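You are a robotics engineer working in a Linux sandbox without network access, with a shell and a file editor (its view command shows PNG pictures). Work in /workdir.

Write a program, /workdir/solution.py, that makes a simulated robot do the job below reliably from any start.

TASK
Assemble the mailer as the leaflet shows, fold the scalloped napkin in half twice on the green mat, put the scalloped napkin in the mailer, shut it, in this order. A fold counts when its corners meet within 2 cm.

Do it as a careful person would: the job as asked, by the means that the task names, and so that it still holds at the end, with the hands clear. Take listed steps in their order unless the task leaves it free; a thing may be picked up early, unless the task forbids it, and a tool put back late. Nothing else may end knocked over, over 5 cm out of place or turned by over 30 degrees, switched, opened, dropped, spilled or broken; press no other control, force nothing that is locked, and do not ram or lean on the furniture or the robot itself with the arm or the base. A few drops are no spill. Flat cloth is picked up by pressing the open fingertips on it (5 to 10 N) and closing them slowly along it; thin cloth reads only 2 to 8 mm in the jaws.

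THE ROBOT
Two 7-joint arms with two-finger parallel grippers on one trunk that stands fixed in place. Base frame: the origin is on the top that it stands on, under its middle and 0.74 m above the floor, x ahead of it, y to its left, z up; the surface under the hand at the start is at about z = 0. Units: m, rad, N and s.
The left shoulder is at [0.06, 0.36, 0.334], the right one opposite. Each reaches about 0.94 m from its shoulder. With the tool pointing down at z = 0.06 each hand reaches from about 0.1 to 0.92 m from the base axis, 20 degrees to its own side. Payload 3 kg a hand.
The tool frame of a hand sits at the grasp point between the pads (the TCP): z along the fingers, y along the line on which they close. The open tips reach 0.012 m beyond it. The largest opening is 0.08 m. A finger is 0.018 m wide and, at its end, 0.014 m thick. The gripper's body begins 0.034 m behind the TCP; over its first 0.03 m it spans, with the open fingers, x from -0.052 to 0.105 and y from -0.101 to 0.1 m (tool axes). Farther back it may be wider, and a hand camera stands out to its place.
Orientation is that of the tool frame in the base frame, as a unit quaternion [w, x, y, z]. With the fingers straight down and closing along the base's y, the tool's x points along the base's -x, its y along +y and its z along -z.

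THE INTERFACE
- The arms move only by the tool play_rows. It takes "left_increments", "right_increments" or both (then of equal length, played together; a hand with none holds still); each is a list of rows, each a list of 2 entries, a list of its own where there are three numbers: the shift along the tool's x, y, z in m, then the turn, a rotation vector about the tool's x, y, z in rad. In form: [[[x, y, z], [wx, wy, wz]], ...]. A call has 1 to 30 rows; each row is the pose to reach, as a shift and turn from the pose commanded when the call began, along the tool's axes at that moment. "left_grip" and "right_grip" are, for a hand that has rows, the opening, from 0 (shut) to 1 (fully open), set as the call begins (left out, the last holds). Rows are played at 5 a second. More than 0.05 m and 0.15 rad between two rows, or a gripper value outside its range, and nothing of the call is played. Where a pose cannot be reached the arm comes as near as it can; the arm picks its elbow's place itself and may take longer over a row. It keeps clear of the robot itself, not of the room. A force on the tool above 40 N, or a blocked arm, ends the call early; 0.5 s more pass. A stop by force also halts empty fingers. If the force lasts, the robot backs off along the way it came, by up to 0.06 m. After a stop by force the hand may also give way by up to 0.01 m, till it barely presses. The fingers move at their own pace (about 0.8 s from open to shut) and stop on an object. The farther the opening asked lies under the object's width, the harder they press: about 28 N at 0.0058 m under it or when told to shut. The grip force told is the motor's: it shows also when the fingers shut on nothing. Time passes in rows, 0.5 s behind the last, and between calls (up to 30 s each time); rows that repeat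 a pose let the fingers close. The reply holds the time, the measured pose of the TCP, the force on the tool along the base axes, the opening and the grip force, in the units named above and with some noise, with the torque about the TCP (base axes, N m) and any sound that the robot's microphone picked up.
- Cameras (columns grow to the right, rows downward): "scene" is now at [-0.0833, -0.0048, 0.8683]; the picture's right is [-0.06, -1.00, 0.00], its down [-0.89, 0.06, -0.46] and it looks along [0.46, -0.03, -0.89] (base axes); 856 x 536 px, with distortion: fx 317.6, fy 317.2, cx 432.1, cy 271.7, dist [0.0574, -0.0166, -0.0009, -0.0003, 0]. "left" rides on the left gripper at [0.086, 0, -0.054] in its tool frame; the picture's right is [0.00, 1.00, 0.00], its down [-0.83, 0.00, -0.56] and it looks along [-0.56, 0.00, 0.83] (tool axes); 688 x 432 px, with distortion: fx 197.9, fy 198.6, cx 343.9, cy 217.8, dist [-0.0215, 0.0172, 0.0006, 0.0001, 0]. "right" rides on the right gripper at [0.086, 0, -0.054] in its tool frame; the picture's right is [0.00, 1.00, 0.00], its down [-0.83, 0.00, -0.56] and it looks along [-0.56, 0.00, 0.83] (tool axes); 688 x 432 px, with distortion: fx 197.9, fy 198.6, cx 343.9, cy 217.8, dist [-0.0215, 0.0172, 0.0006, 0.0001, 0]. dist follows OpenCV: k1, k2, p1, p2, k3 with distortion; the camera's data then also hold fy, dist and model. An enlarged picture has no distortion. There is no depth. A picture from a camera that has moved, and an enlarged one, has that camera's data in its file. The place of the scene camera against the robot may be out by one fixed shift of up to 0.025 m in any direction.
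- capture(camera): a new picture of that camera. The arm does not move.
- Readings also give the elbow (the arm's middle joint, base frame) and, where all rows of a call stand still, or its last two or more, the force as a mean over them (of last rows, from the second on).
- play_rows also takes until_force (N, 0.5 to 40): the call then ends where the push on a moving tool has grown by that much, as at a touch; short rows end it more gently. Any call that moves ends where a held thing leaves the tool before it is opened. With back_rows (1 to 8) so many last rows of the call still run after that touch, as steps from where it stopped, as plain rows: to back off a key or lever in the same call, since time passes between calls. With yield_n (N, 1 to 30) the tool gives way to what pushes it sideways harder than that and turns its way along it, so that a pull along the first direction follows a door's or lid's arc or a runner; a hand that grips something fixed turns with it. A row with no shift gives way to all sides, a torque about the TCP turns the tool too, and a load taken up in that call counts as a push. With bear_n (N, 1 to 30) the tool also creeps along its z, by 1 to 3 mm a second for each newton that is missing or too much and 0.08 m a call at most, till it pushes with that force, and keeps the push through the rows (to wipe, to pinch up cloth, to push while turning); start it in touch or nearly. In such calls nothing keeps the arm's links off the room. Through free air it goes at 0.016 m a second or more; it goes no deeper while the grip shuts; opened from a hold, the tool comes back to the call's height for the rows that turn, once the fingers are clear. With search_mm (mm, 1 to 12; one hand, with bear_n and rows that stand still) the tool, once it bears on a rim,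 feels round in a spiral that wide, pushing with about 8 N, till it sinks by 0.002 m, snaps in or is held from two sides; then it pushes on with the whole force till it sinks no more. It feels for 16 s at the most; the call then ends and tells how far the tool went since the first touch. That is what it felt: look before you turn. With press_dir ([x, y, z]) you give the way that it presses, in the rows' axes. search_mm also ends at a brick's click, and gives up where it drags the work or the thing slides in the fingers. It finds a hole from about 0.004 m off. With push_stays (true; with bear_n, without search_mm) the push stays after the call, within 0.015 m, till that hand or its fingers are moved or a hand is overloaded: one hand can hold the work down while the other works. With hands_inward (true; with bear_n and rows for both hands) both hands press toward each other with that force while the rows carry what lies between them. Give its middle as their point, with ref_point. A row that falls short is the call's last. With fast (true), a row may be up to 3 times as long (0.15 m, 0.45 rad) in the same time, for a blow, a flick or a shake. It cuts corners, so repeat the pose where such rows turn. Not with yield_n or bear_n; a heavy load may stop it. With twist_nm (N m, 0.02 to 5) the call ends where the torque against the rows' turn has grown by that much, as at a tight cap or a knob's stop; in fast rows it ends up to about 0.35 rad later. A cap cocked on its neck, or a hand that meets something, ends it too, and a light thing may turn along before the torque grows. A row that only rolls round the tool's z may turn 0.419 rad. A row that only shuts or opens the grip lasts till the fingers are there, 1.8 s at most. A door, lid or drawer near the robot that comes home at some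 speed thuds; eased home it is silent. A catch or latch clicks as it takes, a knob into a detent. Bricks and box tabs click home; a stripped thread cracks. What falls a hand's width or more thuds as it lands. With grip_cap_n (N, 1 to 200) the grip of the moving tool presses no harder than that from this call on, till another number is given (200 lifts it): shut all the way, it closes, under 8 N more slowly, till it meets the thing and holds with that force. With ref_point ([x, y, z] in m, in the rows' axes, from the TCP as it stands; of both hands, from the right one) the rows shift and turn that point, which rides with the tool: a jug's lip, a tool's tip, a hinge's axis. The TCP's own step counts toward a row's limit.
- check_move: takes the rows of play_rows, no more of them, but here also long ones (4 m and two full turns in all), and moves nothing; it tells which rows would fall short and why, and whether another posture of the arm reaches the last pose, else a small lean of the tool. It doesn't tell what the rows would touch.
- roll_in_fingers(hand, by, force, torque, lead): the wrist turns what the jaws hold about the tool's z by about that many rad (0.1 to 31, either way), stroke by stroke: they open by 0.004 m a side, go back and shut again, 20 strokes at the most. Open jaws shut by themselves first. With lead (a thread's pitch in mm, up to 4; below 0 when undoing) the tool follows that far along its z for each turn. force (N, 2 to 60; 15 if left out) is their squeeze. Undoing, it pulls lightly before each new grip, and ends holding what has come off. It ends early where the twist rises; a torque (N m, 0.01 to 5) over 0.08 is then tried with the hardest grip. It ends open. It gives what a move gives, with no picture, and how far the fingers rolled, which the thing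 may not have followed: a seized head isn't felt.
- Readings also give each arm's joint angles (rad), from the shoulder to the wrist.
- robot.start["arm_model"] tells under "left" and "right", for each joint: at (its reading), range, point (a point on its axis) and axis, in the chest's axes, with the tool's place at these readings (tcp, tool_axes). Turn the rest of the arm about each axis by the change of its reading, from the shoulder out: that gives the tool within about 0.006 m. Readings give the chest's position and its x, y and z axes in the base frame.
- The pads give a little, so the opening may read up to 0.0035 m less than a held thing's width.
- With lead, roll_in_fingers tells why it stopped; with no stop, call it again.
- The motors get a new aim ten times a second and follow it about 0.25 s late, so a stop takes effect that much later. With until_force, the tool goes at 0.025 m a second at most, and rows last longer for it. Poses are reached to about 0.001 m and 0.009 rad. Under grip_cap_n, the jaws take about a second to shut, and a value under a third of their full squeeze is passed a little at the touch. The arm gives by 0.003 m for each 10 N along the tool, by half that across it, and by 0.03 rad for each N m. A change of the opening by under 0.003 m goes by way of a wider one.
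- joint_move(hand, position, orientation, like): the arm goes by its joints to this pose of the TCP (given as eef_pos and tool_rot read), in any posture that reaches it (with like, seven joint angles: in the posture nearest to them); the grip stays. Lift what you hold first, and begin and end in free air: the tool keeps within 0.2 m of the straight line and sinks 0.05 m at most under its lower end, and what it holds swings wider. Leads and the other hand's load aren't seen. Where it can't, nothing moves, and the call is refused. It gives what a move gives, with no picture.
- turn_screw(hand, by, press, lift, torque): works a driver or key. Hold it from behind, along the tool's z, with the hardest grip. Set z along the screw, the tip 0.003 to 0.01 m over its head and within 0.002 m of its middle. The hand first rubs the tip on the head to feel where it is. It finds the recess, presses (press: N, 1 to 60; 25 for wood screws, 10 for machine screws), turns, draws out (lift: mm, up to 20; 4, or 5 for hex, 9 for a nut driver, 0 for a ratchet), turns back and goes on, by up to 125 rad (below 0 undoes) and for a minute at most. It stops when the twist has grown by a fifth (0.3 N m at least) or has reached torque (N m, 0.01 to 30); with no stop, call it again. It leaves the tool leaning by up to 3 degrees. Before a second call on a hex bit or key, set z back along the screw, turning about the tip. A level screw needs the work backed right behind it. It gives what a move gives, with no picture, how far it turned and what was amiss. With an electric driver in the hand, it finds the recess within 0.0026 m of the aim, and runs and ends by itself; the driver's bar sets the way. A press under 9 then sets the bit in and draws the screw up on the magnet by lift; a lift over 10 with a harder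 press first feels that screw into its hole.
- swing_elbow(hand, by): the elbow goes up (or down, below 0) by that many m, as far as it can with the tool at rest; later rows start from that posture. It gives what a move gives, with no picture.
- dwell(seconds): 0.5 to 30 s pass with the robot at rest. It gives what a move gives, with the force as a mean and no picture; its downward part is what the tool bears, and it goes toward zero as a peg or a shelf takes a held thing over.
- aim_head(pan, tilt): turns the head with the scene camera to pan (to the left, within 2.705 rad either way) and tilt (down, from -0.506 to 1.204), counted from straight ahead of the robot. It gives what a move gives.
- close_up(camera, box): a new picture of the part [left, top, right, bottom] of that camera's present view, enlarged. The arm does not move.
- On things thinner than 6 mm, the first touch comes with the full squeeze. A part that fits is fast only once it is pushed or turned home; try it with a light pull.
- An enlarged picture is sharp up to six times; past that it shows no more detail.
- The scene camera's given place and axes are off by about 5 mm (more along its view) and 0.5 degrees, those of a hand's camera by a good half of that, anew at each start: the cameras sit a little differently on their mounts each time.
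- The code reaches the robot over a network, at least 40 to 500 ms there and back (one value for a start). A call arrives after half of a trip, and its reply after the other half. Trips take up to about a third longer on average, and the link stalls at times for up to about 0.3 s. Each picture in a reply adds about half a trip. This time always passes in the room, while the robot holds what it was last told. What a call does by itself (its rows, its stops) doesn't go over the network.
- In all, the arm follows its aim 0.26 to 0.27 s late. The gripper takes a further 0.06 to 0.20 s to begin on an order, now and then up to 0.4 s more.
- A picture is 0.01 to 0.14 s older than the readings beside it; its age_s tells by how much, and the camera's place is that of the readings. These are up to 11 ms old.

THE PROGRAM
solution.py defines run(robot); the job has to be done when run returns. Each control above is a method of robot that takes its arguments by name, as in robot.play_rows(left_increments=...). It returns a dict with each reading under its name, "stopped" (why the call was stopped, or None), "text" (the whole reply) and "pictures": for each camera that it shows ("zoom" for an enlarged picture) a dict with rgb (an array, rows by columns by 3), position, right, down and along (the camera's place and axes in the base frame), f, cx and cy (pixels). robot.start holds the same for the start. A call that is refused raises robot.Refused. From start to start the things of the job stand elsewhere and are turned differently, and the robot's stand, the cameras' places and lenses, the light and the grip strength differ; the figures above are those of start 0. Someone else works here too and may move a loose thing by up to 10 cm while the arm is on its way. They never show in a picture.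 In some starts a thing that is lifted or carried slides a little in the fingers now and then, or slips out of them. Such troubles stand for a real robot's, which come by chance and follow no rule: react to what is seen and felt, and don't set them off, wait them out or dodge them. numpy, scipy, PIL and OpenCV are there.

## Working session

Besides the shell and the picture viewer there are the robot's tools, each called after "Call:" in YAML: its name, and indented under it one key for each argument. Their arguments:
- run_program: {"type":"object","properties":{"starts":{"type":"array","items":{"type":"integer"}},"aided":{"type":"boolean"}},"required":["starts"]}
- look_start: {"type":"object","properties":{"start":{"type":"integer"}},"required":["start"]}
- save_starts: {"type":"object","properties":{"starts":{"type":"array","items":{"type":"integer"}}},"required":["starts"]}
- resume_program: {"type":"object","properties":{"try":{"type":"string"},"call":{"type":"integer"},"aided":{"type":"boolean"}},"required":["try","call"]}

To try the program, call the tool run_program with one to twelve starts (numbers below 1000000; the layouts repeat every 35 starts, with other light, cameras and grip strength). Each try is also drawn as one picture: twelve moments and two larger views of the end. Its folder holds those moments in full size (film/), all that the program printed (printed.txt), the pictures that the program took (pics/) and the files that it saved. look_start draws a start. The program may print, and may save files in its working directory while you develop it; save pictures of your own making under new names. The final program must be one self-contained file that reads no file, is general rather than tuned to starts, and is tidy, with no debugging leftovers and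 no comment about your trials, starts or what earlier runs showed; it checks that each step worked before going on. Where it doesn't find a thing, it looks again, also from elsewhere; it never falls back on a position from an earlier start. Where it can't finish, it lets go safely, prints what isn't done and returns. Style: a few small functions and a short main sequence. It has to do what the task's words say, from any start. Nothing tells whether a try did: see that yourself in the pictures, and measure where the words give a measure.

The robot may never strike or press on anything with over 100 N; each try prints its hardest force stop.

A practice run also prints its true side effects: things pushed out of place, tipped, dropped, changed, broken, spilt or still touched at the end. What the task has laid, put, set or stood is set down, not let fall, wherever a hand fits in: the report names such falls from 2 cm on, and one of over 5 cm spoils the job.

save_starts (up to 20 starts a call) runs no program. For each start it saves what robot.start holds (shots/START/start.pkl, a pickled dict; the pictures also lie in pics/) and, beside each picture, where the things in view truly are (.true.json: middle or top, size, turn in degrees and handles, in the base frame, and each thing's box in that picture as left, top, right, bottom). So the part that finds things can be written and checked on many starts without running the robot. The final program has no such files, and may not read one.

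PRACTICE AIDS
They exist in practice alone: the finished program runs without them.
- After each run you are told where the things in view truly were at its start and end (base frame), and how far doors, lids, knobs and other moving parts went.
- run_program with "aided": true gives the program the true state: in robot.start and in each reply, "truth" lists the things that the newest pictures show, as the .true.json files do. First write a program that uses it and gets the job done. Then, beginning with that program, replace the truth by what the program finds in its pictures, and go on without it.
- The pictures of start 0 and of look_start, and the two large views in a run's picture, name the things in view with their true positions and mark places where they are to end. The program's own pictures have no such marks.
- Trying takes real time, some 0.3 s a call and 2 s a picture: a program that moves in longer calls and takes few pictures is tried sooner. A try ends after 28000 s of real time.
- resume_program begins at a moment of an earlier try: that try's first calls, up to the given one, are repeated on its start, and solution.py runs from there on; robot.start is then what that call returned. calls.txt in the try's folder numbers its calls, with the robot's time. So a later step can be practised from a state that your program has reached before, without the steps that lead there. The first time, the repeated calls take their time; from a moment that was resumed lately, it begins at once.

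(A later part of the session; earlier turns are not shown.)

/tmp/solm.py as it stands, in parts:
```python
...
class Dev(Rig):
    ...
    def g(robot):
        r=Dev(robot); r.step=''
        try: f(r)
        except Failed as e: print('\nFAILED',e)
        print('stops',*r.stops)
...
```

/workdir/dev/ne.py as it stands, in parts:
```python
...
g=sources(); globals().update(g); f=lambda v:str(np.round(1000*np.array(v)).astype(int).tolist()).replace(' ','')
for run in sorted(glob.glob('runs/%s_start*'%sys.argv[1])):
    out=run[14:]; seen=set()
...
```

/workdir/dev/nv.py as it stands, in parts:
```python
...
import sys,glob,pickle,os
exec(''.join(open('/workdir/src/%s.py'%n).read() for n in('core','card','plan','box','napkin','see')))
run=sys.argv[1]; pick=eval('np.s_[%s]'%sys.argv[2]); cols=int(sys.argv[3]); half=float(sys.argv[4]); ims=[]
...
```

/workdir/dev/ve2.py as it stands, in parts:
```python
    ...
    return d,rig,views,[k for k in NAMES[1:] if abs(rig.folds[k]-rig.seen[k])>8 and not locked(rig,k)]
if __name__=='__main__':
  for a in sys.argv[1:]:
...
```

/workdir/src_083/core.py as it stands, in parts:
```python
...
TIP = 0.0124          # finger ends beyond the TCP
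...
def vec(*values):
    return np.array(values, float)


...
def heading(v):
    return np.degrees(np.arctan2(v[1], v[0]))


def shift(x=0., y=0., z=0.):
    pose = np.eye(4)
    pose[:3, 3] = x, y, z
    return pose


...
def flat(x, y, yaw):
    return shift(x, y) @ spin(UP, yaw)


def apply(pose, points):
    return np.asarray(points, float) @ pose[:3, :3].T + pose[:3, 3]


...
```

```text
truly, at the start (base frame, m): mailer middle [0.286, -0.244, 0.002], turned -179.0 degrees; scalloped napkin middle [0.366, 0.129, 0.003], its own corners [[0.238, 0.25, 0.004], [0.243, 0.006, 0.004], [0.49, 0.01, 0.004], [0.484, 0.255, 0.004]], 100% lying open; green mat top [0.37, 0.13, 0.003], turned -90.0 degrees; mailer inside top [0.286, -0.248, 0.003], turned -179.0 degrees; mailer leaflet middle [0.64, 0.131, 0.133], turned -88.0 degrees; mailer left inner wall middle [0.463, -0.24, 0.002], turned to 0.0 degrees (shut 90.0, open 0.0); mailer left wall top middle [0.436, -0.24, 0.002], turned to 0.0 degrees (shut 90.0, open 0.0); mailer left outer wall middle [0.409, -0.241, 0.002], turned to 0.0 degrees (shut 90.0, open 0.0); mailer left back ear middle [0.422, -0.35, 0.002], turned to 0.0 degrees (shut 90.0, open 0.0); mailer left front ear middle [0.417, -0.132, 0.002], turned to -0.0 degrees (shut 90.0, open 0.0); mailer back wall middle [0.289, -0.355, 0.002], turned to -0.0 degrees (shut 90.0, open 0.0); mailer left lid wing middle [0.396, -0.466, 0.002], turned to 0.0 degrees (shut 90.0, open 0.0); mailer front wall middle [0.284, -0.134, 0.002], turned to 0.0 degrees (shut 90.0, open 0.0); round seal middle [0.437, 0.425, 0.05], turned -90.0 degrees; mailer lid middle [0.291, -0.463, 0.002], turned to 0.0 degrees (shut 90.0, open 0.0); seal block middle [0.465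, 0.425, 0.025], turned -90.0 degrees
truly, at the end (base frame, m): mailer middle [0.403, -0.161, 0.002], turned -80.0 degrees; green mat top [0.37, 0.13, 0.003], turned -90.0 degrees; mailer inside top [0.407, -0.16, 0.003], turned -80.0 degrees; round seal middle [0.437, 0.425, 0.05], turned -90.0 degrees; seal block middle [0.465, 0.425, 0.025], turned -90.0 degrees; mailer right wall top middle [0.419, -0.255, 0.05], turned to 80.1 degrees (shut 90.0, open 0.0); teal hemmed napkin middle [0.295, 0.435, 0.002], its own corners [[0.229, 0.493, 0.001], [0.228, 0.488, 0.002], [0.233, 0.488, 0.003], [0.234, 0.491, 0.003]], 27% lying open; mailer right front ear middle [0.37, -0.263, 0.028], turned to 89.8 degrees (shut 90.0, open 0.0); mailer right outer wall middle [0.42, -0.258, 0.026], turned to 89.5 degrees (shut 90.0, open 0.0); mailer right lid wing middle [0.415, -0.247, 0.03], turned to 88.6 degrees (shut 90.0, open 0.0); mailer right inner wall middle [0.419, -0.251, 0.027], turned to 98.9 degrees (shut 90.0, open 0.0); purple hemmed napkin middle [0.455, 0.58, 0.002], its own corners [[0.391, 0.641, 0.001], [0.39, 0.635, 0.002], [0.395, 0.636, 0.003], [0.396, 0.638, 0.003]], 27% lying open; mailer lid middle [0.405, -0.16, 0.048], turned to 91.5 degrees (shut 90.0, open 0.0); green hemmed napkin middle [0.29, 0.596, 0.002], its own corners [[0.231, 0.66, 0.001], [0.229, 0.654, 0.002], [0.234, 0.655, 0.003], [0.235, 0.657, 0.003]], 27% lying open; mailer tuck flap middle [0.321, -0.175, 0.025], turned to 87.5 degrees (shut 90.0, open 0.0); mailer front wall middle [0.316, -0.176, 0.025], turned to 84.9 degrees (shut 90.0, open 0.0)
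truly, parts that move: mailer left inner wall turns from 90 (shut) to 0 (open) degrees: 0 at the start, 0 to 110.5 on the way, 99.7 at the end; mailer left wall top turns from 90 (shut) to 0 (open) degrees: 0 at the start, 0 to 98.8 on the way, 79.3 at the end; mailer left outer wall turns from 90 (shut) to 0 (open) degrees: 0 at the start, 0 to 93.9 on the way, 89.5 at the end; mailer left back ear turns from 90 (shut) to 0 (open) degrees: 0 at the start, -1 to 159.1 on the way, 89.7 at the end; mailer left front ear turns from 90 (shut) to 0 (open) degrees: -0 at the start, -0.2 to 154.4 on the way, 89.7 at the end; mailer back wall turns from 90 (shut) to 0 (open) degrees: -0 at the start, -0 to 138 on the way, 89.8 at the end; mailer left lid wing turns from 90 (shut) to 0 (open) degrees: 0 at the start, 0 to 105.6 on the way, 88.6 at the end; mailer front wall turns from 90 (shut) to 0 (open) degrees: 0 at the start, -0.1 to 101.5 on the way, 84.9 at the end
The folded napkin is in the mailer, and the mailer is shut.

start 181: the program ran to its end; ended at 1478 s after 799 calls; force stops 1, the hardest at 40 N; side effects: none; picture: runs/084_start181/film.png
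truly, at the start (base frame, m): mailer middle [0.263, -0.292, 0.002], turned 84.0 degrees; scalloped napkin middle [0.316, 0.079, 0.003], its own corners [[0.187, 0.201, 0.004], [0.193, -0.044, 0.004], [0.44, -0.039, 0.004], [0.434, 0.205, 0.004]], 100% lying open; green mat top [0.32, 0.08, 0.003], turned -90.0 degrees; mailer inside top [0.259, -0.292, 0.003], turned 84.0 degrees; mailer leaflet middle [0.599, 0.01, 0.133], turned -90.0 degrees; mailer left front ear middle [0.358, -0.437, 0.002], turned to -0.0 degrees (shut 90.0, open 0.0); mailer front wall middle [0.373, -0.304, 0.002], turned to 0.0 degrees (shut 90.0, open 0.0); mailer left outer wall middle [0.25, -0.414, 0.002], turned to 0.0 degrees (shut 90.0, open 0.0); mailer left wall top middle [0.248, -0.441, 0.002], turned to 0.0 degrees (shut 90.0, open 0.0); mailer right front ear middle [0.386, -0.171, 0.002], turned to -0.0 degrees (shut 90.0, open 0.0); mailer left inner wall middle [0.245, -0.468, 0.002], turned to 0.0 degrees (shut 90.0, open 0.0); mailer right outer wall middle [0.276, -0.171, 0.002], turned to 0.0 degrees (shut 90.0, open 0.0); mailer right wall top middle [0.279, -0.143, 0.002], turned to 0.0 degrees (shut 90.0, open 0.0)
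truly, at the end (base frame, m): mailer middle [0.344, -0.242, 0.002], turned -80.0 degrees; green mat top [0.32, 0.08, 0.003], turned -90.0 degrees; mailer inside top [0.348, -0.241, 0.003], turned -80.0 degrees; round seal middle [0.387, 0.375, 0.05], turned -90.0 degrees; seal block middle [0.415, 0.375, 0.025], turned -90.0 degrees; mailer right wall top middle [0.36, -0.336, 0.05], turned to 79.0 degrees (shut 90.0, open 0.0); mailer right outer wall middle [0.36, -0.339, 0.026], turned to 89.5 degrees (shut 90.0, open 0.0); mailer right lid wing middle [0.355, -0.328, 0.03], turned to 88.6 degrees (shut 90.0, open 0.0); mailer right inner wall middle [0.359, -0.332, 0.027], turned to 100.0 degrees (shut 90.0, open 0.0); mailer right front ear middle [0.311, -0.344, 0.028], turned to 89.9 degrees (shut 90.0, open 0.0); teal hemmed napkin middle [0.244, 0.386, 0.002], its own corners [[0.179, 0.443, 0.001], [0.178, 0.438, 0.002], [0.183, 0.439, 0.003], [0.184, 0.441, 0.003]], 27% lying open; purple hemmed napkin middle [0.404, 0.531, 0.002], its own corners [[0.341, 0.591, 0.001], [0.34, 0.585, 0.002], [0.345, 0.586, 0.003], [0.346, 0.588, 0.003]], 27% lying open; mailer lid middle [0.345, -0.241, 0.048], turned to 91.3 degrees (shut 90.0, open 0.0); mailer back wall middle [0.429, -0.227, 0.026], turned to 89.9 degrees (shut 90.0, open 0.0); green hemmed napkin middle [0.239, 0.546, 0.002], its own corners [[0.181, 0.61, 0.001], [0.179, 0.604, 0.002], [0.184, 0.605, 0.003], [0.185, 0.607, 0.003]], 27% lying open; mailer tuck flap middle [0.262, -0.256, 0.025], turned to 87.7 degrees (shut 90.0, open 0.0)
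truly, parts that move: mailer left front ear turns from 90 (shut) to 0 (open) degrees: -0 at the start, -0.4 to 161.9 on the way, 89.9 at the end; mailer front wall turns from 90 (shut) to 0 (open) degrees: 0 at the start, -0.1 to 101.3 on the way, 84.8 at the end; mailer left outer wall turns from 90 (shut) to 0 (open) degrees: 0 at the start, -0.6 to 93.9 on the way, 89.5 at the end; mailer left wall top turns from 90 (shut) to 0 (open) degrees: 0 at the start, -0.3 to 98.2 on the way, 79.2 at the end; mailer right front ear turns from 90 (shut) to 0 (open) degrees: -0 at the start, -0 to 157.1 on the way, 89.9 at the end; mailer left inner wall turns from 90 (shut) to 0 (open) degrees: 0 at the start, 0 to 109.7 on the way, 99.8 at the end; mailer right outer wall turns from 90 (shut) to 0 (open) degrees: 0 at the start, -0.8 to 91.5 on the way, 89.5 at the end; mailer right wall top turns from 90 (shut) to 0 (open) degrees: 0 at the start, -0.2 to 95.5 on the way, 79 at the end
The folded napkin is in the mailer, and the mailer is shut.

start 182: the program ran to its end; ended at 1068 s after 652 calls; force stops 0; side effects: none; picture: runs/084_start182/film.png
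truly, at the start (base frame, m): mailer middle [0.352, -0.278, 0.002], turned 118.0 degrees; scalloped napkin middle [0.316, 0.129, 0.003], its own corners [[0.187, 0.251, 0.004], [0.193, 0.006, 0.004], [0.44, 0.011, 0.004], [0.434, 0.255, 0.004]], 100% lying open; green mat top [0.32, 0.13, 0.003], turned -90.0 degrees; mailer inside top [0.348, -0.28, 0.003], turned 118.0 degrees; mailer leaflet middle [0.582, 0.169, 0.133], turned -87.0 degrees; mailer left outer wall middle [0.41, -0.386, 0.002], turned to 0.0 degrees (shut 90.0, open 0.0); mailer left wall top middle [0.422, -0.41, 0.002], turned to 0.0 degrees (shut 90.0, open 0.0); mailer left front ear middle [0.511, -0.345, 0.002], turned to -0.0 degrees (shut 90.0, open 0.0); mailer left inner wall middle [0.435, -0.434, 0.002], turned to 0.0 degrees (shut 90.0, open 0.0); mailer front wall middle [0.449, -0.226, 0.002], turned to 0.0 degrees (shut 90.0, open 0.0); mailer left back ear middle [0.318, -0.447, 0.002], turned to 0.0 degrees (shut 90.0, open 0.0); mailer back wall middle [0.254, -0.33, 0.002], turned to -0.0 degrees (shut 90.0, open 0.0); mailer right outer wall middle [0.295, -0.17, 0.002], turned to 0.0 degrees (shut 90.0, open 0.0); mailer right front ear middle [0.386, -0.108, 0.002], turned to -0.0 degrees (shut 90.0, open 0.0); mailer right wall top middle [0.282, -0.146, 0.002], turned to 0.0 degrees (shut 90.0, open 0.0); mailer left lid wing middle [0.203, -0.476, 0.002], turned to 0.0 degrees (shut 90.0, open 0.0)
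truly, at the end (base frame, m): mailer middle [0.343, -0.156, 0.002], turned -81.0 degrees; green mat top [0.32, 0.13, 0.003], turned -90.0 degrees; mailer inside top [0.347, -0.156, 0.003], turned -81.0 degrees; round seal middle [0.387, 0.425, 0.05], turned -90.0 degrees; seal block middle [0.415, 0.425, 0.025], turned -90.0 degrees; mailer right wall top middle [0.358, -0.25, 0.05], turned to 79.2 degrees (shut 90.0, open 0.0); mailer right outer wall middle [0.358, -0.254, 0.026], turned to 89.5 degrees (shut 90.0, open 0.0); mailer right inner wall middle [0.357, -0.247, 0.027], turned to 99.8 degrees (shut 90.0, open 0.0); mailer right lid wing middle [0.352, -0.244, 0.03], turned to 88.6 degrees (shut 90.0, open 0.0); teal hemmed napkin middle [0.244, 0.436, 0.002], its own corners [[0.179, 0.493, 0.001], [0.178, 0.488, 0.002], [0.183, 0.489, 0.003], [0.184, 0.491, 0.003]], 27% lying open; mailer right front ear middle [0.308, -0.258, 0.028], turned to 89.9 degrees (shut 90.0, open 0.0); purple hemmed napkin middle [0.404, 0.581, 0.002], its own corners [[0.341, 0.641, 0.001], [0.34, 0.635, 0.002], [0.345, 0.636, 0.003], [0.345, 0.638, 0.003]], 27% lying open; mailer lid middle [0.343, -0.156, 0.048], turned to 89.6 degrees (shut 90.0, open 0.0); mailer leaflet middle [0.583, 0.175, 0.133], turned -87.0 degrees; green hemmed napkin middle [0.239, 0.596, 0.002], its own corners [[0.181, 0.66, 0.001], [0.179, 0.654, 0.002], [0.184, 0.655, 0.003], [0.185, 0.657, 0.003]], 27% lying open; mailer back wall middle [0.428, -0.143, 0.026], turned to 91.5 degrees (shut 90.0, open 0.0)
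truly, parts that move: mailer left outer wall turns from 90 (shut) to 0 (open) degrees: 0 at the start, 0 to 93.9 on the way, 89.5 at the end; mailer left wall top turns from 90 (shut) to 0 (open) degrees: 0 at the start, 0 to 98.7 on the way, 79.1 at the end; mailer left front ear turns from 90 (shut) to 0 (open) degrees: -0 at the start, -0 to 154.1 on the way, 89.9 at the end; mailer left inner wall turns from 90 (shut) to 0 (open) degrees: 0 at the start, 0 to 112.6 on the way, 99.9 at the end; mailer front wall turns from 90 (shut) to 0 (open) degrees: 0 at the start, 0 to 93.5 on the way, 84.8 at the end; mailer left back ear turns from 90 (shut) to 0 (open) degrees: 0 at the start, -0.9 to 161.4 on the way, 89.7 at the end; mailer back wall turns from 90 (shut) to 0 (open) degrees: -0 at the start, -0 to 137.8 on the way, 91.5 at the end; mailer right outer wall turns from 90 (shut) to 0 (open) degrees: 0 at the start, -1.8 to 91.5 on the way, 89.5 at the end
The folded napkin is in the mailer, and the mailer is shut.

start 183: the program ran to its end; ended at 1084 s after 679 calls; force stops 0; side effects: none; picture: runs/084_start183/film.png
truly, at the start (base frame, m): mailer middle [0.394, -0.209, 0.002], turned 87.0 degrees; scalloped napkin middle [0.366, 0.229, 0.003], its own corners [[0.237, 0.351, 0.004], [0.243, 0.106, 0.004], [0.49, 0.111, 0.004], [0.484, 0.355, 0.004]], 100% lying open; green mat top [0.37, 0.23, 0.003], turned -90.0 degrees; mailer inside top [0.39, -0.209, 0.003], turned 87.0 degrees; mailer leaflet middle [0.631, 0.242, 0.133], turned -88.0 degrees; mailer front wall middle [0.505, -0.215, 0.002], turned to 0.0 degrees (shut 90.0, open 0.0); mailer right front ear middle [0.511, -0.081, 0.002], turned to -0.0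 degrees (shut 90.0, open 0.0); mailer left front ear middle [0.497, -0.349, 0.002], turned to -0.0 degrees (shut 90.0, open 0.0); mailer right outer wall middle [0.401, -0.087, 0.002], turned to 0.0 degrees (shut 90.0, open 0.0); mailer right wall top middle [0.402, -0.059, 0.002], turned to 0.0 degrees (shut 90.0, open 0.0); mailer right inner wall middle [0.404, -0.033, 0.002], turned to 0.0 degrees (shut 90.0, open 0.0); mailer left outer wall middle [0.388, -0.331, 0.002], turned to 0.0 degrees (shut 90.0, open 0.0); mailer left wall top middle [0.387, -0.359, 0.002], turned to 0.0 degrees (shut 90.0, open 0.0); round seal middle [0.437, 0.525, 0.05], turned -90.0 degrees; seal block middle [0.465, 0.525, 0.025], turned -90.0 degrees; mailer left inner wall middle [0.385, -0.386, 0.002], turned to 0.0 degrees (shut 90.0, open 0.0)
truly, at the end (base frame, m): mailer middle [0.374, -0.12, 0.002], turned -81.0 degrees; green mat top [0.37, 0.23, 0.003], turned -90.0 degrees; mailer inside top [0.378, -0.12, 0.003], turned -81.0 degrees; round seal middle [0.437, 0.525, 0.05], turned -90.0 degrees; mailer right wall top middle [0.388, -0.214, 0.05], turned to 79.6 degrees (shut 90.0, open 0.0); seal block middle [0.465, 0.525, 0.025], turned -90.0 degrees; mailer right outer wall middle [0.388, -0.218, 0.026], turned to 89.5 degrees (shut 90.0, open 0.0); mailer right lid wing middle [0.383, -0.207, 0.03], turned to 88.6 degrees (shut 90.0, open 0.0); mailer right inner wall middle [0.387, -0.211, 0.027], turned to 99.4 degrees (shut 90.0, open 0.0); mailer right front ear middle [0.339, -0.222, 0.028], turned to 89.8 degrees (shut 90.0, open 0.0); teal hemmed napkin middle [0.294, 0.536, 0.002], its own corners [[0.229, 0.593, 0.001], [0.228, 0.588, 0.002], [0.233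, 0.589, 0.003], [0.234, 0.591, 0.003]], 27% lying open; mailer lid middle [0.375, -0.12, 0.048], turned to 90.5 degrees (shut 90.0, open 0.0); mailer back wall middle [0.459, -0.107, 0.026], turned to 90.6 degrees (shut 90.0, open 0.0); purple hemmed napkin middle [0.454, 0.681, 0.002], its own corners [[0.391, 0.741, 0.001], [0.39, 0.735, 0.002], [0.395, 0.736, 0.003], [0.395, 0.738, 0.003]], 27% lying open; mailer tuck flap middle [0.291, -0.133, 0.026], turned to 88.6 degrees (shut 90.0, open 0.0); mailer front wall middle [0.286, -0.133, 0.025], turned to 84.9 degrees (shut 90.0, open 0.0)
truly, parts that move: mailer front wall turns from 90 (shut) to 0 (open) degrees: 0 at the start, 0 to 101.7 on the way, 84.9 at the end; mailer right front ear turns from 90 (shut) to 0 (open) degrees: -0 at the start, -0 to 157.8 on the way, 89.8 at the end; mailer left front ear turns from 90 (shut) to 0 (open) degrees: -0 at the start, -0 to 154.5 on the way, 89.8 at the end; mailer right outer wall turns from 90 (shut) to 0 (open) degrees: 0 at the start, -0.9 to 91.5 on the way, 89.5 at the end; mailer right wall top turns from 90 (shut) to 0 (open) degrees: 0 at the start, -0.2 to 93 on the way, 79.6 at the end; mailer right inner wall turns from 90 (shut) to 0 (open) degrees: 0 at the start, 0 to 110.4 on the way, 99.4 at the end; mailer left outer wall turns from 90 (shut) to 0 (open) degrees: 0 at the start, 0 to 93.7 on the way, 89.5 at the end; mailer left wall top turns from 90 (shut) to 0 (open) degrees: 0 at the start, 0 to 98.6 on the way, 79.5 at the end
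The folded napkin is in the mailer, and the mailer is shut.

start 184: the program ran to its end; ended at 1120 s after 646 calls; force stops 0; side effects: none; picture: runs/084_start184/film.png
truly, at the start (base frame, m): mailer middle [0.337, -0.364, 0.002], turned 120.0 degrees; scalloped napkin middle [0.316, 0.129, 0.003], its own corners [[0.187, 0.251, 0.004], [0.193, 0.006, 0.004], [0.44, 0.011, 0.004], [0.434, 0.255, 0.004]], 100% lying open; green mat top [0.32, 0.13, 0.003], turned -90.0 degrees; mailer inside top [0.333, -0.366, 0.003], turned 120.0 degrees; mailer leaflet middle [0.588, 0.126, 0.133], turned -91.0 degrees; mailer left front ear middle [0.498, -0.427, 0.002], turned to -0.0 degrees (shut 90.0, open 0.0); mailer left wall top middle [0.411, -0.495, 0.002], turned to 0.0 degrees (shut 90.0, open 0.0); mailer left outer wall middle [0.397, -0.471, 0.002], turned to 0.0 degrees (shut 90.0, open 0.0); mailer left inner wall middle [0.424, -0.518, 0.002], turned to 0.0 degrees (shut 90.0, open 0.0); mailer front wall middle [0.433, -0.31, 0.002], turned to 0.0 degrees (shut 90.0, open 0.0); mailer left back ear middle [0.308, -0.534, 0.002], turned to 0.0 degrees (shut 90.0, open 0.0); mailer back wall middle [0.24, -0.419, 0.002], turned to -0.0 degrees (shut 90.0, open 0.0); mailer right outer wall middle [0.276, -0.258, 0.002], turned to 0.0 degrees (shut 90.0, open 0.0); mailer right front ear middle [0.366, -0.194, 0.002], turned to -0.0 degrees (shut 90.0, open 0.0); mailer right wall top middle [0.263, -0.234, 0.002], turned to 0.0 degrees (shut 90.0, open 0.0)
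truly, at the end (base frame, m): mailer middle [0.345, -0.162, 0.002], turned -81.0 degrees; green mat top [0.32, 0.13, 0.003], turned -90.0 degrees; mailer inside top [0.348, -0.161, 0.003], turned -81.0 degrees; round seal middle [0.387, 0.425, 0.05], turned -90.0 degrees; seal block middle [0.415, 0.425, 0.025], turned -90.0 degrees; mailer right wall top middle [0.36, -0.256, 0.05], turned to 80.6 degrees (shut 90.0, open 0.0); mailer right outer wall middle [0.36, -0.259, 0.026], turned to 89.5 degrees (shut 90.0, open 0.0); mailer right inner wall middle [0.359, -0.252, 0.027], turned to 98.5 degrees (shut 90.0, open 0.0); mailer right lid wing middle [0.355, -0.249, 0.03], turned to 88.6 degrees (shut 90.0, open 0.0); teal hemmed napkin middle [0.244, 0.436, 0.002], its own corners [[0.179, 0.493, 0.001], [0.178, 0.488, 0.002], [0.183, 0.489, 0.003], [0.184, 0.491, 0.003]], 27% lying open; mailer right front ear middle [0.311, -0.264, 0.028], turned to 89.9 degrees (shut 90.0, open 0.0); purple hemmed napkin middle [0.404, 0.581, 0.002], its own corners [[0.341, 0.641, 0.001], [0.34, 0.635, 0.002], [0.345, 0.636, 0.003], [0.345, 0.638, 0.003]], 27% lying open; mailer lid middle [0.345, -0.162, 0.047], turned to 90.7 degrees (shut 90.0, open 0.0); green hemmed napkin middle [0.239, 0.596, 0.002], its own corners [[0.181, 0.66, 0.001], [0.179, 0.654, 0.002], [0.184, 0.655, 0.003], [0.185, 0.657, 0.003]], 27% lying open; mailer back wall middle [0.43, -0.148, 0.026], turned to 90.8 degrees (shut 90.0, open 0.0); mailer tuck flap middle [0.262, -0.176, 0.024], turned to 88.5 degrees (shut 90.0, open 0.0)
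truly, parts that move: mailer left front ear turns from 90 (shut) to 0 (open) degrees: -0 at the start, -0 to 156.1 on the way, 89.8 at the end; mailer left wall top turns from 90 (shut) to 0 (open) degrees: 0 at the start, 0 to 98.7 on the way, 79.9 at the end; mailer left outer wall turns from 90 (shut) to 0 (open) degrees: 0 at the start, 0 to 94 on the way, 89.5 at the end; mailer left inner wall turns from 90 (shut) to 0 (open) degrees: 0 at the start, 0 to 109.1 on the way, 99.1 at the end; mailer front wall turns from 90 (shut) to 0 (open) degrees: 0 at the start, 0 to 101.6 on the way, 84.9 at the end; mailer left back ear turns from 90 (shut) to 0 (open) degrees: 0 at the start, -1 to 159.9 on the way, 89.7 at the end; mailer back wall turns from 90 (shut) to 0 (open) degrees: -0 at the start, -0 to 138 on the way, 90.8 at the end; mailer right outer wall turns from 90 (shut) to 0 (open) degrees: 0 at the start, -0.8 to 91.5 on the way, 89.5 at the end
The folded napkin is in the mailer, and the mailer is shut.

start 185: the program ran to its end; ended at 1121 s after 608 calls; force stops 0; side effects: none; picture: runs/084_start185/film.png
truly, at the start (base frame, m): mailer middle [0.39, -0.248, 0.002], turned 137.0 degrees; scalloped napkin middle [0.366, 0.179, 0.003], its own corners [[0.238, 0.3, 0.004], [0.243, 0.056, 0.004], [0.49, 0.06, 0.004], [0.484, 0.305, 0.004]], 100% lying open; green mat top [0.37, 0.18, 0.003], turned -90.0 degrees; mailer inside top [0.388, -0.251, 0.003], turned 137.0 degrees; mailer leaflet middle [0.634, 0.227, 0.133], turned -87.0 degrees; mailer left front ear middle [0.563, -0.261, 0.002], turned to -0.0 degrees (shut 90.0, open 0.0); mailer left wall top middle [0.499, -0.351, 0.002], turned to 0.0 degrees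 (shut 90.0, open 0.0); mailer left inner wall middle [0.519, -0.37, 0.002], turned to 0.0 degrees (shut 90.0, open 0.0); mailer left outer wall middle [0.479, -0.333, 0.002], turned to 0.0 degrees (shut 90.0, open 0.0); mailer front wall middle [0.466, -0.168, 0.002], turned to 0.0 degrees (shut 90.0, open 0.0); mailer left back ear middle [0.412, -0.42, 0.002], turned to 0.0 degrees (shut 90.0, open 0.0); mailer right front ear middle [0.368, -0.077, 0.002], turned to -0.0 degrees (shut 90.0, open 0.0); mailer back wall middle [0.314, -0.329, 0.002], turned to -0.0 degrees (shut 90.0, open 0.0); mailer right outer wall middle [0.301, -0.164, 0.002], turned to 0.0 degrees (shut 90.0, open 0.0); round seal middle [0.437, 0.475, 0.05], turned -90.0 degrees; mailer right wall top middle [0.281, -0.145, 0.002], turned to 0.0 degrees (shut 90.0, open 0.0)
truly, at the end (base frame, m): mailer middle [0.373, -0.105, 0.002], turned -80.0 degrees; green mat top [0.37, 0.18, 0.003], turned -90.0 degrees; mailer inside top [0.377, -0.105, 0.003], turned -80.0 degrees; round seal middle [0.437, 0.475, 0.05], turned -90.0 degrees; seal block middle [0.465, 0.475, 0.025], turned -90.0 degrees; mailer right wall top middle [0.39, -0.199, 0.05], turned to 79.2 degrees (shut 90.0, open 0.0); teal hemmed napkin middle [0.295, 0.485, 0.002], its own corners [[0.229, 0.543, 0.001], [0.228, 0.538, 0.002], [0.233, 0.538, 0.003], [0.234, 0.541, 0.003]], 27% lying open; mailer right outer wall middle [0.39, -0.202, 0.026], turned to 89.5 degrees (shut 90.0, open 0.0); mailer right lid wing middle [0.385, -0.192, 0.03], turned to 88.6 degrees (shut 90.0, open 0.0); mailer right inner wall middle [0.389, -0.195, 0.027], turned to 99.8 degrees (shut 90.0, open 0.0); mailer right front ear middle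 [0.341, -0.207, 0.028], turned to 89.8 degrees (shut 90.0, open 0.0); purple hemmed napkin middle [0.455, 0.63, 0.002], its own corners [[0.391, 0.691, 0.001], [0.39, 0.685, 0.002], [0.395, 0.686, 0.003], [0.396, 0.688, 0.003]], 27% lying open; green hemmed napkin middle [0.29, 0.646, 0.002], its own corners [[0.231, 0.71, 0.001], [0.229, 0.704, 0.002], [0.234, 0.705, 0.003], [0.235, 0.707, 0.003]], 27% lying open; mailer lid middle [0.375, -0.105, 0.048], turned to 90.8 degrees (shut 90.0, open 0.0); mailer tuck flap middle [0.291, -0.12, 0.025], turned to 88.4 degrees (shut 90.0, open 0.0); mailer back wall middle [0.458, -0.091, 0.026], turned to 90.5 degrees (shut 90.0, open 0.0)
truly, parts that move: mailer left front ear turns from 90 (shut) to 0 (open) degrees: -0 at the start, -0 to 157.2 on the way, 89.9 at the end; mailer left wall top turns from 90 (shut) to 0 (open) degrees: 0 at the start, 0 to 98.7 on the way, 80.3 at the end; mailer left inner wall turns from 90 (shut) to 0 (open) degrees: 0 at the start, 0 to 109.6 on the way, 98.8 at the end; mailer left outer wall turns from 90 (shut) to 0 (open) degrees: 0 at the start, 0 to 94.2 on the way, 89.5 at the end; mailer front wall turns from 90 (shut) to 0 (open) degrees: 0 at the start, 0 to 100.3 on the way, 84.9 at the end; mailer left back ear turns from 90 (shut) to 0 (open) degrees: 0 at the start, -1.1 to 160.9 on the way, 89.7 at the end; mailer right front ear turns from 90 (shut) to 0 (open) degrees: -0 at the start, -0 to 157.3 on the way, 89.8 at the end; mailer back wall turns from 90 (shut) to 0 (open) degrees: -0 at the start, -0 to 138 on the way, 90.5 at the end
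The folded napkin is in the mailer, and the mailer is shut.

start 186: the program ran to its end; ended at 1038 s after 635 calls; force stops 0; side effects: none; picture: runs/084_start186/film.png
truly, at the start (base frame, m): mailer middle [0.263, -0.27, 0.002], turned 79.0 degrees; scalloped napkin middle [0.316, 0.129, 0.003], its own corners [[0.187, 0.251, 0.004], [0.193, 0.006, 0.004], [0.44, 0.011, 0.004], [0.434, 0.255, 0.004]], 100% lying open; green mat top [0.32, 0.13, 0.003], turned -90.0 degrees; mailer inside top [0.259, -0.269, 0.003], turned 79.0 degrees; mailer leaflet middle [0.58, 0.117, 0.133], turned -91.0 degrees; mailer left front ear middle [0.344, -0.422, 0.002], turned to -0.0 degrees (shut 90.0, open 0.0); mailer front wall middle [0.371, -0.291, 0.002], turned to 0.0 degrees (shut 90.0, open 0.0); mailer right front ear middle [0.395, -0.159, 0.002], turned to -0.0 degrees (shut 90.0, open 0.0); mailer right inner wall middle [0.296, -0.096, 0.002], turned to 0.0 degrees (shut 90.0, open 0.0); mailer left outer wall middle [0.239, -0.39, 0.002], turned to 0.0 degrees (shut 90.0, open 0.0); mailer left wall top middle [0.234, -0.417, 0.002], turned to 0.0 degrees (shut 90.0, open 0.0); mailer left inner wall middle [0.229, -0.444, 0.002], turned to 0.0 degrees (shut 90.0, open 0.0); mailer right wall top middle [0.291, -0.123, 0.002], turned to 0.0 degrees (shut 90.0, open 0.0); mailer right outer wall middle [0.286, -0.15, 0.002], turned to 0.0 degrees (shut 90.0, open 0.0)
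truly, at the end (base frame, m): mailer middle [0.345, -0.162, 0.002], turned -80.0 degrees; green mat top [0.32, 0.13, 0.003], turned -90.0 degrees; mailer inside top [0.349, -0.162, 0.003], turned -80.0 degrees; round seal middle [0.387, 0.425, 0.05], turned -90.0 degrees; seal block middle [0.415, 0.425, 0.025], turned -90.0 degrees; mailer right wall top middle [0.361, -0.256, 0.05], turned to 79.8 degrees (shut 90.0, open 0.0); mailer right outer wall middle [0.362, -0.259, 0.026], turned to 89.5 degrees (shut 90.0, open 0.0); mailer right lid wing middle [0.357, -0.249, 0.03], turned to 88.6 degrees (shut 90.0, open 0.0); mailer right inner wall middle [0.36, -0.252, 0.027], turned to 99.2 degrees (shut 90.0, open 0.0); teal hemmed napkin middle [0.244, 0.436, 0.002], its own corners [[0.179, 0.493, 0.001], [0.178, 0.488, 0.002], [0.183, 0.489, 0.003], [0.184, 0.491, 0.003]], 27% lying open; mailer right front ear middle [0.312, -0.265, 0.028], turned to 89.8 degrees (shut 90.0, open 0.0); purple hemmed napkin middle [0.404, 0.581, 0.002], its own corners [[0.341, 0.641, 0.001], [0.34, 0.635, 0.002], [0.345, 0.636, 0.003], [0.345, 0.638, 0.003]], 27% lying open; mailer lid middle [0.347, -0.162, 0.048], turned to 92.1 degrees (shut 90.0, open 0.0); green hemmed napkin middle [0.239, 0.596, 0.002], its own corners [[0.181, 0.66, 0.001], [0.179, 0.654, 0.002], [0.184, 0.655, 0.003], [0.185, 0.657, 0.003]], 27% lying open; mailer back wall middle [0.43, -0.148, 0.026], turned to 89.0 degrees (shut 90.0, open 0.0); mailer tuck flap middle [0.263, -0.177, 0.026], turned to 86.8 degrees (shut 90.0, open 0.0)
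truly, parts that move: mailer left front ear turns from 90 (shut) to 0 (open) degrees: -0 at the start, -0 to 156.6 on the way, 89.8 at the end; mailer front wall turns from 90 (shut) to 0 (open) degrees: 0 at the start, 0 to 102.1 on the way, 84.9 at the end; mailer right front ear turns from 90 (shut) to 0 (open) degrees: -0 at the start, -0 to 159 on the way, 89.8 at the end; mailer right inner wall turns from 90 (shut) to 0 (open) degrees: 0 at the start, 0 to 109.7 on the way, 99.2 at the end; mailer left outer wall turns from 90 (shut) to 0 (open) degrees: 0 at the start, 0 to 94.1 on the way, 89.5 at the end; mailer left wall top turns from 90 (shut) to 0 (open) degrees: 0 at the start, 0 to 98.7 on the way, 79.6 at the end; mailer left inner wall turns from 90 (shut) to 0 (open) degrees: 0 at the start, 0 to 109.3 on the way, 99.4 at the end; mailer right wall top turns from 90 (shut) to 0 (open) degrees: 0 at the start, -0.2 to 96.9 on the way, 79.8 at the end
The folded napkin is in the mailer, and the mailer is shut.
```

```bash
cd /workdir; cp -r src src_084; cp solution.py solution_084.py; cmp solution.py runs/084_start175/solution.py && echo same; for d in runs/084_start*; do echo "$d: $(cat $d/printed.txt | tr '\n' '|')"; done; ls runs/084_start175/pics | tail -60 | tr '\n' ' '; cat runs/084_start175/pics/$(ls runs/084_start175/pics | grep right.json | tail -3 | head -1)
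```

```text
same
runs/084_start175: The folded napkin is in the mailer, and the mailer is shut.|
runs/084_start176: The folded napkin is in the mailer, and the mailer is shut.|
runs/084_start177: The folded napkin is in the mailer, and the mailer is shut.|
runs/084_start178: The folded napkin is in the mailer, and the mailer is shut.|
runs/084_start179: The folded napkin is in the mailer, and the mailer is shut.|
runs/084_start180: The folded napkin is in the mailer, and the mailer is shut.|
runs/084_start181: The folded napkin is in the mailer, and the mailer is shut.|
runs/084_start182: The folded napkin is in the mailer, and the mailer is shut.|
runs/084_start183: The folded napkin is in the mailer, and the mailer is shut.|
runs/084_start184: The folded napkin is in the mailer, and the mailer is shut.|
runs/084_start185: The folded napkin is in the mailer, and the mailer is shut.|
runs/084_start186: The folded napkin is in the mailer, and the mailer is shut.|
513_right.json 513_right.png 550_right.json 550_right.png 564_right.json 564_right.png 566_right.json 566_right.png 570_right.json 570_right.png 590_zoom.json 590_zoom.png 591_right.json 591_right.png 597_right.json 597_right.png 598_zoom.json 598_zoom.png 599_right.json 599_right.png 603_zoom.json 603_zoom.png 604_right.json 604_right.png 611_zoom.json 611_zoom.png 612_left.json 612_left.png 613_right.json 613_right.png 619_zoom.json 619_zoom.png 620_left.json 620_left.png 621_right.json 621_right.png 634_zoom.json 634_zoom.png 635_left.json 635_left.png 636_right.json 636_right.png 654_zoom.json 654_zoom.png 655_left.json 655_left.png 656_right.json 656_right.png 664_zoom.json 664_zoom.png 665_left.json 665_left.png 666_right.json 666_right.png 673_zoom.json 673_zoom.png 674_left.json 674_left.png 675_right.json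 675_right.png {"position": [0.6054, -0.2148, 0.0589], "right": [0.1401, -0.8577, -0.4948], "down": [-0.5395, -0.4852, 0.6882], "along": [-0.8303, 0.1705, -0.5307], "f": 197.9, "cx": 343.9, "cy": 217.8, "fy": 198.6, "dist": [-0.0215, 0.0172, 0.0006, 0.0001, 0], "model": "radial", "age_s": 0.083}
```

```bash
cd /workdir; sed -n '1,92p' src/see.py; sed -n '350,398p' src/see.py
```

```text
# ---------------------------------------------------------------- pictures

CAMERAS = ('scene',) + HANDS


def camera_doubt():
    """How sure each camera's given shift and turn are, as an information matrix."""
    return np.diag(np.repeat([0.015, 0.009, 0.003, 0.005, 0.003, 0.005], 3) ** -2.)


def nudge(twist):
    pose = shift(*twist[:3])
    pose[:3, :3] = Rotation.from_rotvec(twist[3:]).as_matrix()
    return pose


class View:
    """A picture without distortion, and what it tells of card (1), no card (-1) or an arm in the way (0)."""

    def __init__(self, rig, camera, picture):
        self.rig, self.index = rig, CAMERAS.index(camera)
        self.f, self.middle = picture['f'], vec(picture['cx'], picture['cy'])
        self.mount = shift(*picture['position'])
        axes = np.c_[picture['right'], picture['down'], picture['along']]
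        self.mount[:3, :3] = Rotation.from_matrix(axes).as_matrix()
        rgb = np.float32(picture['rgb'])
        if 'dist' in picture:
            lens = [np.array([[self.f, 0, picture['cx']], [0, fy, picture['cy']], [0, 0, 1]])
                    for fy in (picture['fy'], self.f)]
            rgb = cv2.undistort(rgb, lens[0], vec(*picture['dist']), None, lens[1])
        self.rgb, self.size = cv2.GaussianBlur(rgb, (0, 0), 0.7), vec(*rgb.shape[1::-1])
        red, green, blue = np.moveaxis(np.log(self.rgb + 4), 2, 0)
        self.pink, self.light = red - 1.8 * green + 0.8 * blue, green
        self.free = self.clear_of_arms() & (rgb.sum(2) > 0)
        self.wood = (red - blue > 0.32) & (self.pink < 0.15)
        card = np.clip((self.pink - 0.2) / 0.1, -1, 1)
        self.card = np.where(self.free | self.wood, card, np.maximum(card, 0))

    @property
    def pose(self):
        return self.mount @ nudge(self.rig.skew[self.index])

    def project(self, points):
        """Pixels and depths of points."""
        pose = self.pose
        local = (points - pose[:3, 3]) @ pose[:3, :3]
        return self.middle + self.f * local[..., :2] / np.maximum(local[..., 2:], 1e-3), local[..., 2]

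    def rays(self, pixels):
        return np.c_[(pixels - self.middle) / self.f, np.ones(len(pixels))] @ self.pose[:3, :3].T

    def grid(self, step):
        return np.mgrid[step / 2:self.size[1]:step, step / 2:self.size[0]:step][::-1].transpose(1, 2, 0)

    def sample(self, image, pixels):
        return cv2.remap(np.float32(image), np.float32(pixels), None, cv2.INTER_LINEAR)

    def clear_of_arms(self):
        grid = self.grid(8)
        rays = self.rays(grid.reshape(-1, 2))
        balls = np.concatenate([self.rig.arms[hand].balls(posture(self.rig, hand))[0, :8 if i == self.index else None]
                                for i, hand in enumerate(HANDS, 1)])
        to_balls = balls[:, :3] - self.pose[:3, 3]
        along = np.maximum(0, rays @ to_balls.T) / np.linalg.norm(rays, axis=1, keepdims=True)
        free = ((to_balls ** 2).sum(1) - along ** 2 > (balls[:, 3] + 0.03) ** 2).all(1).reshape(grid.shape[:2])
        if self.index:
            free &= grid[..., 1] < 0.58 * self.size[1]
        return cv2.resize(np.uint8(free), np.int32(self.size), interpolation=cv2.INTER_NEAREST) > 0


def take_view(rig, camera, points=None):
    """A new picture; that of the scene camera is enlarged round `points`, if they are given."""
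    if points is None:
        picture = rig.call('capture', camera=camera)['pictures'][camera]
    else:
        wide = rig.overview
        local = (points - wide['position']) @ np.c_[wide['right'], wide['down'], wide['along']]
        lens = np.array([[wide['f'], 0, wide['cx']], [0, wide['fy'], wide['cy']], [0, 0, 1]])
        pixels = cv2.projectPoints(local, np.zeros(3), np.zeros(3), lens, vec(*wide['dist']))[0][:, 0]
        box = np.clip(np.r_[pixels.min(0) - 22, pixels.max(0) + 22], 0, 2 * wide['rgb'].shape[1::-1])
        picture = rig.call('close_up', camera=camera, box=np.int32(box).tolist())['pictures']['zoom']
    return View(rig, camera, picture)


# ---------------------------------------------------------------- seeing the mailer

NAMES = list(PANELS)
BEND = 0.0012         # radius of a crease
BLOOM = 0.6           # pixels by which the card's colour spreads in a picture


# ---------------------------------------------------------------- seeing the table and the napkin

GLOW = 9              # mm by which it looks larger than it is
HEM = 0.007           # from a corner of the napkin to its white


def from_above(view, images, middle, half, z, step):
    """The cells of a level square round `middle`, and what each of a view's `images` shows there."""
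    span = np.arange(step / 2 - half, half, step)
    cells = np.stack(np.broadcast_arrays(middle[0] + span[:, None], middle[1] + span, z), -1)
    pixels = view.project(cells)[0].clip(-9, 9999)
    return [cells[..., :2]] + [view.sample(image, pixels) for image in images]


def densest(view, image, side):
    """The middle of the square on the table that holds most of `image`, and how full it is."""
    cells, shown = from_above(view, [image], (0.4, 0), 0.7, CARD, 0.002)
    cover = cv2.blur(shown, (round(side / 0.002),) * 2, borderType=cv2.BORDER_CONSTANT)
    return cells.reshape(-1, 2)[cover.argmax()], cover.max()


def see_table(rig, view):
    """Find the mat, and the right end of the leaflet that stands behind it; tells whether the mat showed."""
    rig.mat, cover = densest(view, view.pink < -0.2, 2 * MAT)
    line = vec(*rig.mat, 0) + [(MAT + 0.032, -by, 0.005) for by in np.arange(0.1, 0.32, 0.002)]
    pixels = view.project(line[None])[0]
    bare = view.sample(view.wood, pixels)[0] > 0.5
    if rig.box is not None:
        bare |= cast(view.pose[:3, 3], view.rays(pixels[0]), panel_poses(rig.box, rig.folds)) < 9
    bare = np.convolve(bare, np.ones(15), 'valid') > 12
    rig.leaflet = rig.mat[0] + MAT + 0.005, line[np.argmax(np.r_[bare[:-1], True]), 1]
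    return cover > 0.25


def align_scene(rig, scene, close):
    """Take the scene camera's shift from where it and a hand's camera see the blank."""
    rig.box = sight(rig, [close], []).box
    offset = (rig.box - search_place([scene], rig.box, rig.folds, 0.05, 4))[:3, 3]
    rig.skew[0, :3] += offset @ scene.mount[:3, :3]


def patch(mask, worth, mend=1):
    """The connected part of `mask` with most `worth`, with gaps up to `mend` cells closed and thin lines left out."""
    for kind, size in ((cv2.MORPH_CLOSE, mend), (cv2.MORPH_OPEN, 5)):
        mask = cv2.morphologyEx(np.uint8(mask), kind, np.ones((size, size)))
    parts = cv2.connectedComponents(mask)[1]
    return (parts == np.argmax(np.bincount(parts.ravel(), (worth * mask).ravel()))) & (mask > 0)
```

```bash
cd /workdir; cat > dev/meas.py <<'E'
import sys,glob,json,os
exec(''.join(open('/workdir/src/%s.py'%n).read() for n in('core','card')))
def load(f):
    p=json.load(open(f)); p['n']=int(os.path.basename(f)[:3]); p['file']=f[:-4]+'png'
    a,d,r=(vec(*p[k]) for k in('along','down','right')); x=-.56*a-.83*d; z=.83*a-.56*d
    T=np.eye(4); T[:3,:3]=Rotation.from_matrix(np.c_[x/np.linalg.norm(x),r,z/np.linalg.norm(z)]).as_matrix(); T[:3,3]=vec(*p['position'])-T[:3,:3]@(.086,0,-.054); p['tool']=T
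    return p
def top(p,frame,half,z,ppm):
    n=int(2000*half*ppm); g=np.mgrid[half:-half:n*1j,-half:half:n*1j]; P=apply(frame,np.stack([g[1],g[0],0*g[0]+z],-1).reshape(-1,3))
    L=(P-p['position'])@np.c_[p['right'],p['down'],p['along']]; K=np.array([[p['f'],0,p['cx']],[0,p['fy'],p['cy']],[0,0,1]])
    px=cv2.projectPoints(L,np.zeros(3),np.zeros(3),K,vec(*p['dist']))[0].reshape(n,n,2).astype('f4')
    i=cv2.remap(cv2.imread(p['file']),px[...,0],px[...,1],cv2.INTER_CUBIC); return np.uint8(np.clip(255.*i/np.percentile(i,99),0,255)).copy()
def find(dd):
    R=[load(f) for f in sorted(glob.glob(dd+'/pics/*_right.json'))]
    for k,p in enumerate(R):
        T=p['tool']; tip=apply(T,(0,0,TIP))
        if p['n']>400 and abs(tip[2]-.13)<.004 and 2<np.degrees(np.arccos(-T[2,2]))<6.5 and os.path.exists(dd+'/pics/%03d_zoom.png'%(p['n']+1)):
            box=flat(*tip[:2],heading(T[:,0])-270)@shift(0,.03)
            mat=[q for q in R[:k] if abs(apply(q['tool'],(0,0,TIP))[2]-.2)<.004 and q['tool'][2,2]<-.999][-1]
            return p,box,mat
def bar(i,ppm,txt):
    cv2.line(i,(8,i.shape[0]-10),(8+int(20*ppm),i.shape[0]-10),(0,255,255),3); cv2.putText(i,txt,(5,18),0,.55,(0,255,255),2); return i
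def sheet(ims,name,w):
    while len(ims)%w: ims.append(0*ims[0])
    cv2.imwrite(name,np.concatenate([np.concatenate(ims[k:k+w],1) for k in range(0,len(ims),w)],0))
if __name__=='__main__':
    A,B,C=[],[],[]
    for dd in sorted(glob.glob('runs/%s_start*'%sys.argv[1])):
        f=find(dd)
        if not f: print(dd,'none'); continue
        p,box,m=f; print(dd[-3:],p['n'],m['n'],end=' | ')
        A.append(bar(top(p,box,.095,.006,2),2,dd[-3:])); B.append(bar(top(p,box@shift(.048,.048),.038,.006,5),5,dd[-3:]))
        C.append(bar(top(m,flat(*m['tool'][:2,3]+(.035,-.06),0),.095,.005,2),2,dd[-3:]))
    sheet(A,'/tmp/box.png',4); sheet(B,'/tmp/corner.png',4); sheet(C,'/tmp/mat.png',4)
E
python3 dev/meas.py 084
```

```text
175 597 566 | 176 581 550 | 177 616 585 | 178 648 618 | 179 649 617 | 180 585 555 | 181 782 751 | 182 630 599 | 183 656 623 | 184 624 592 | 185 587 556 | 186 610 580 | 
```

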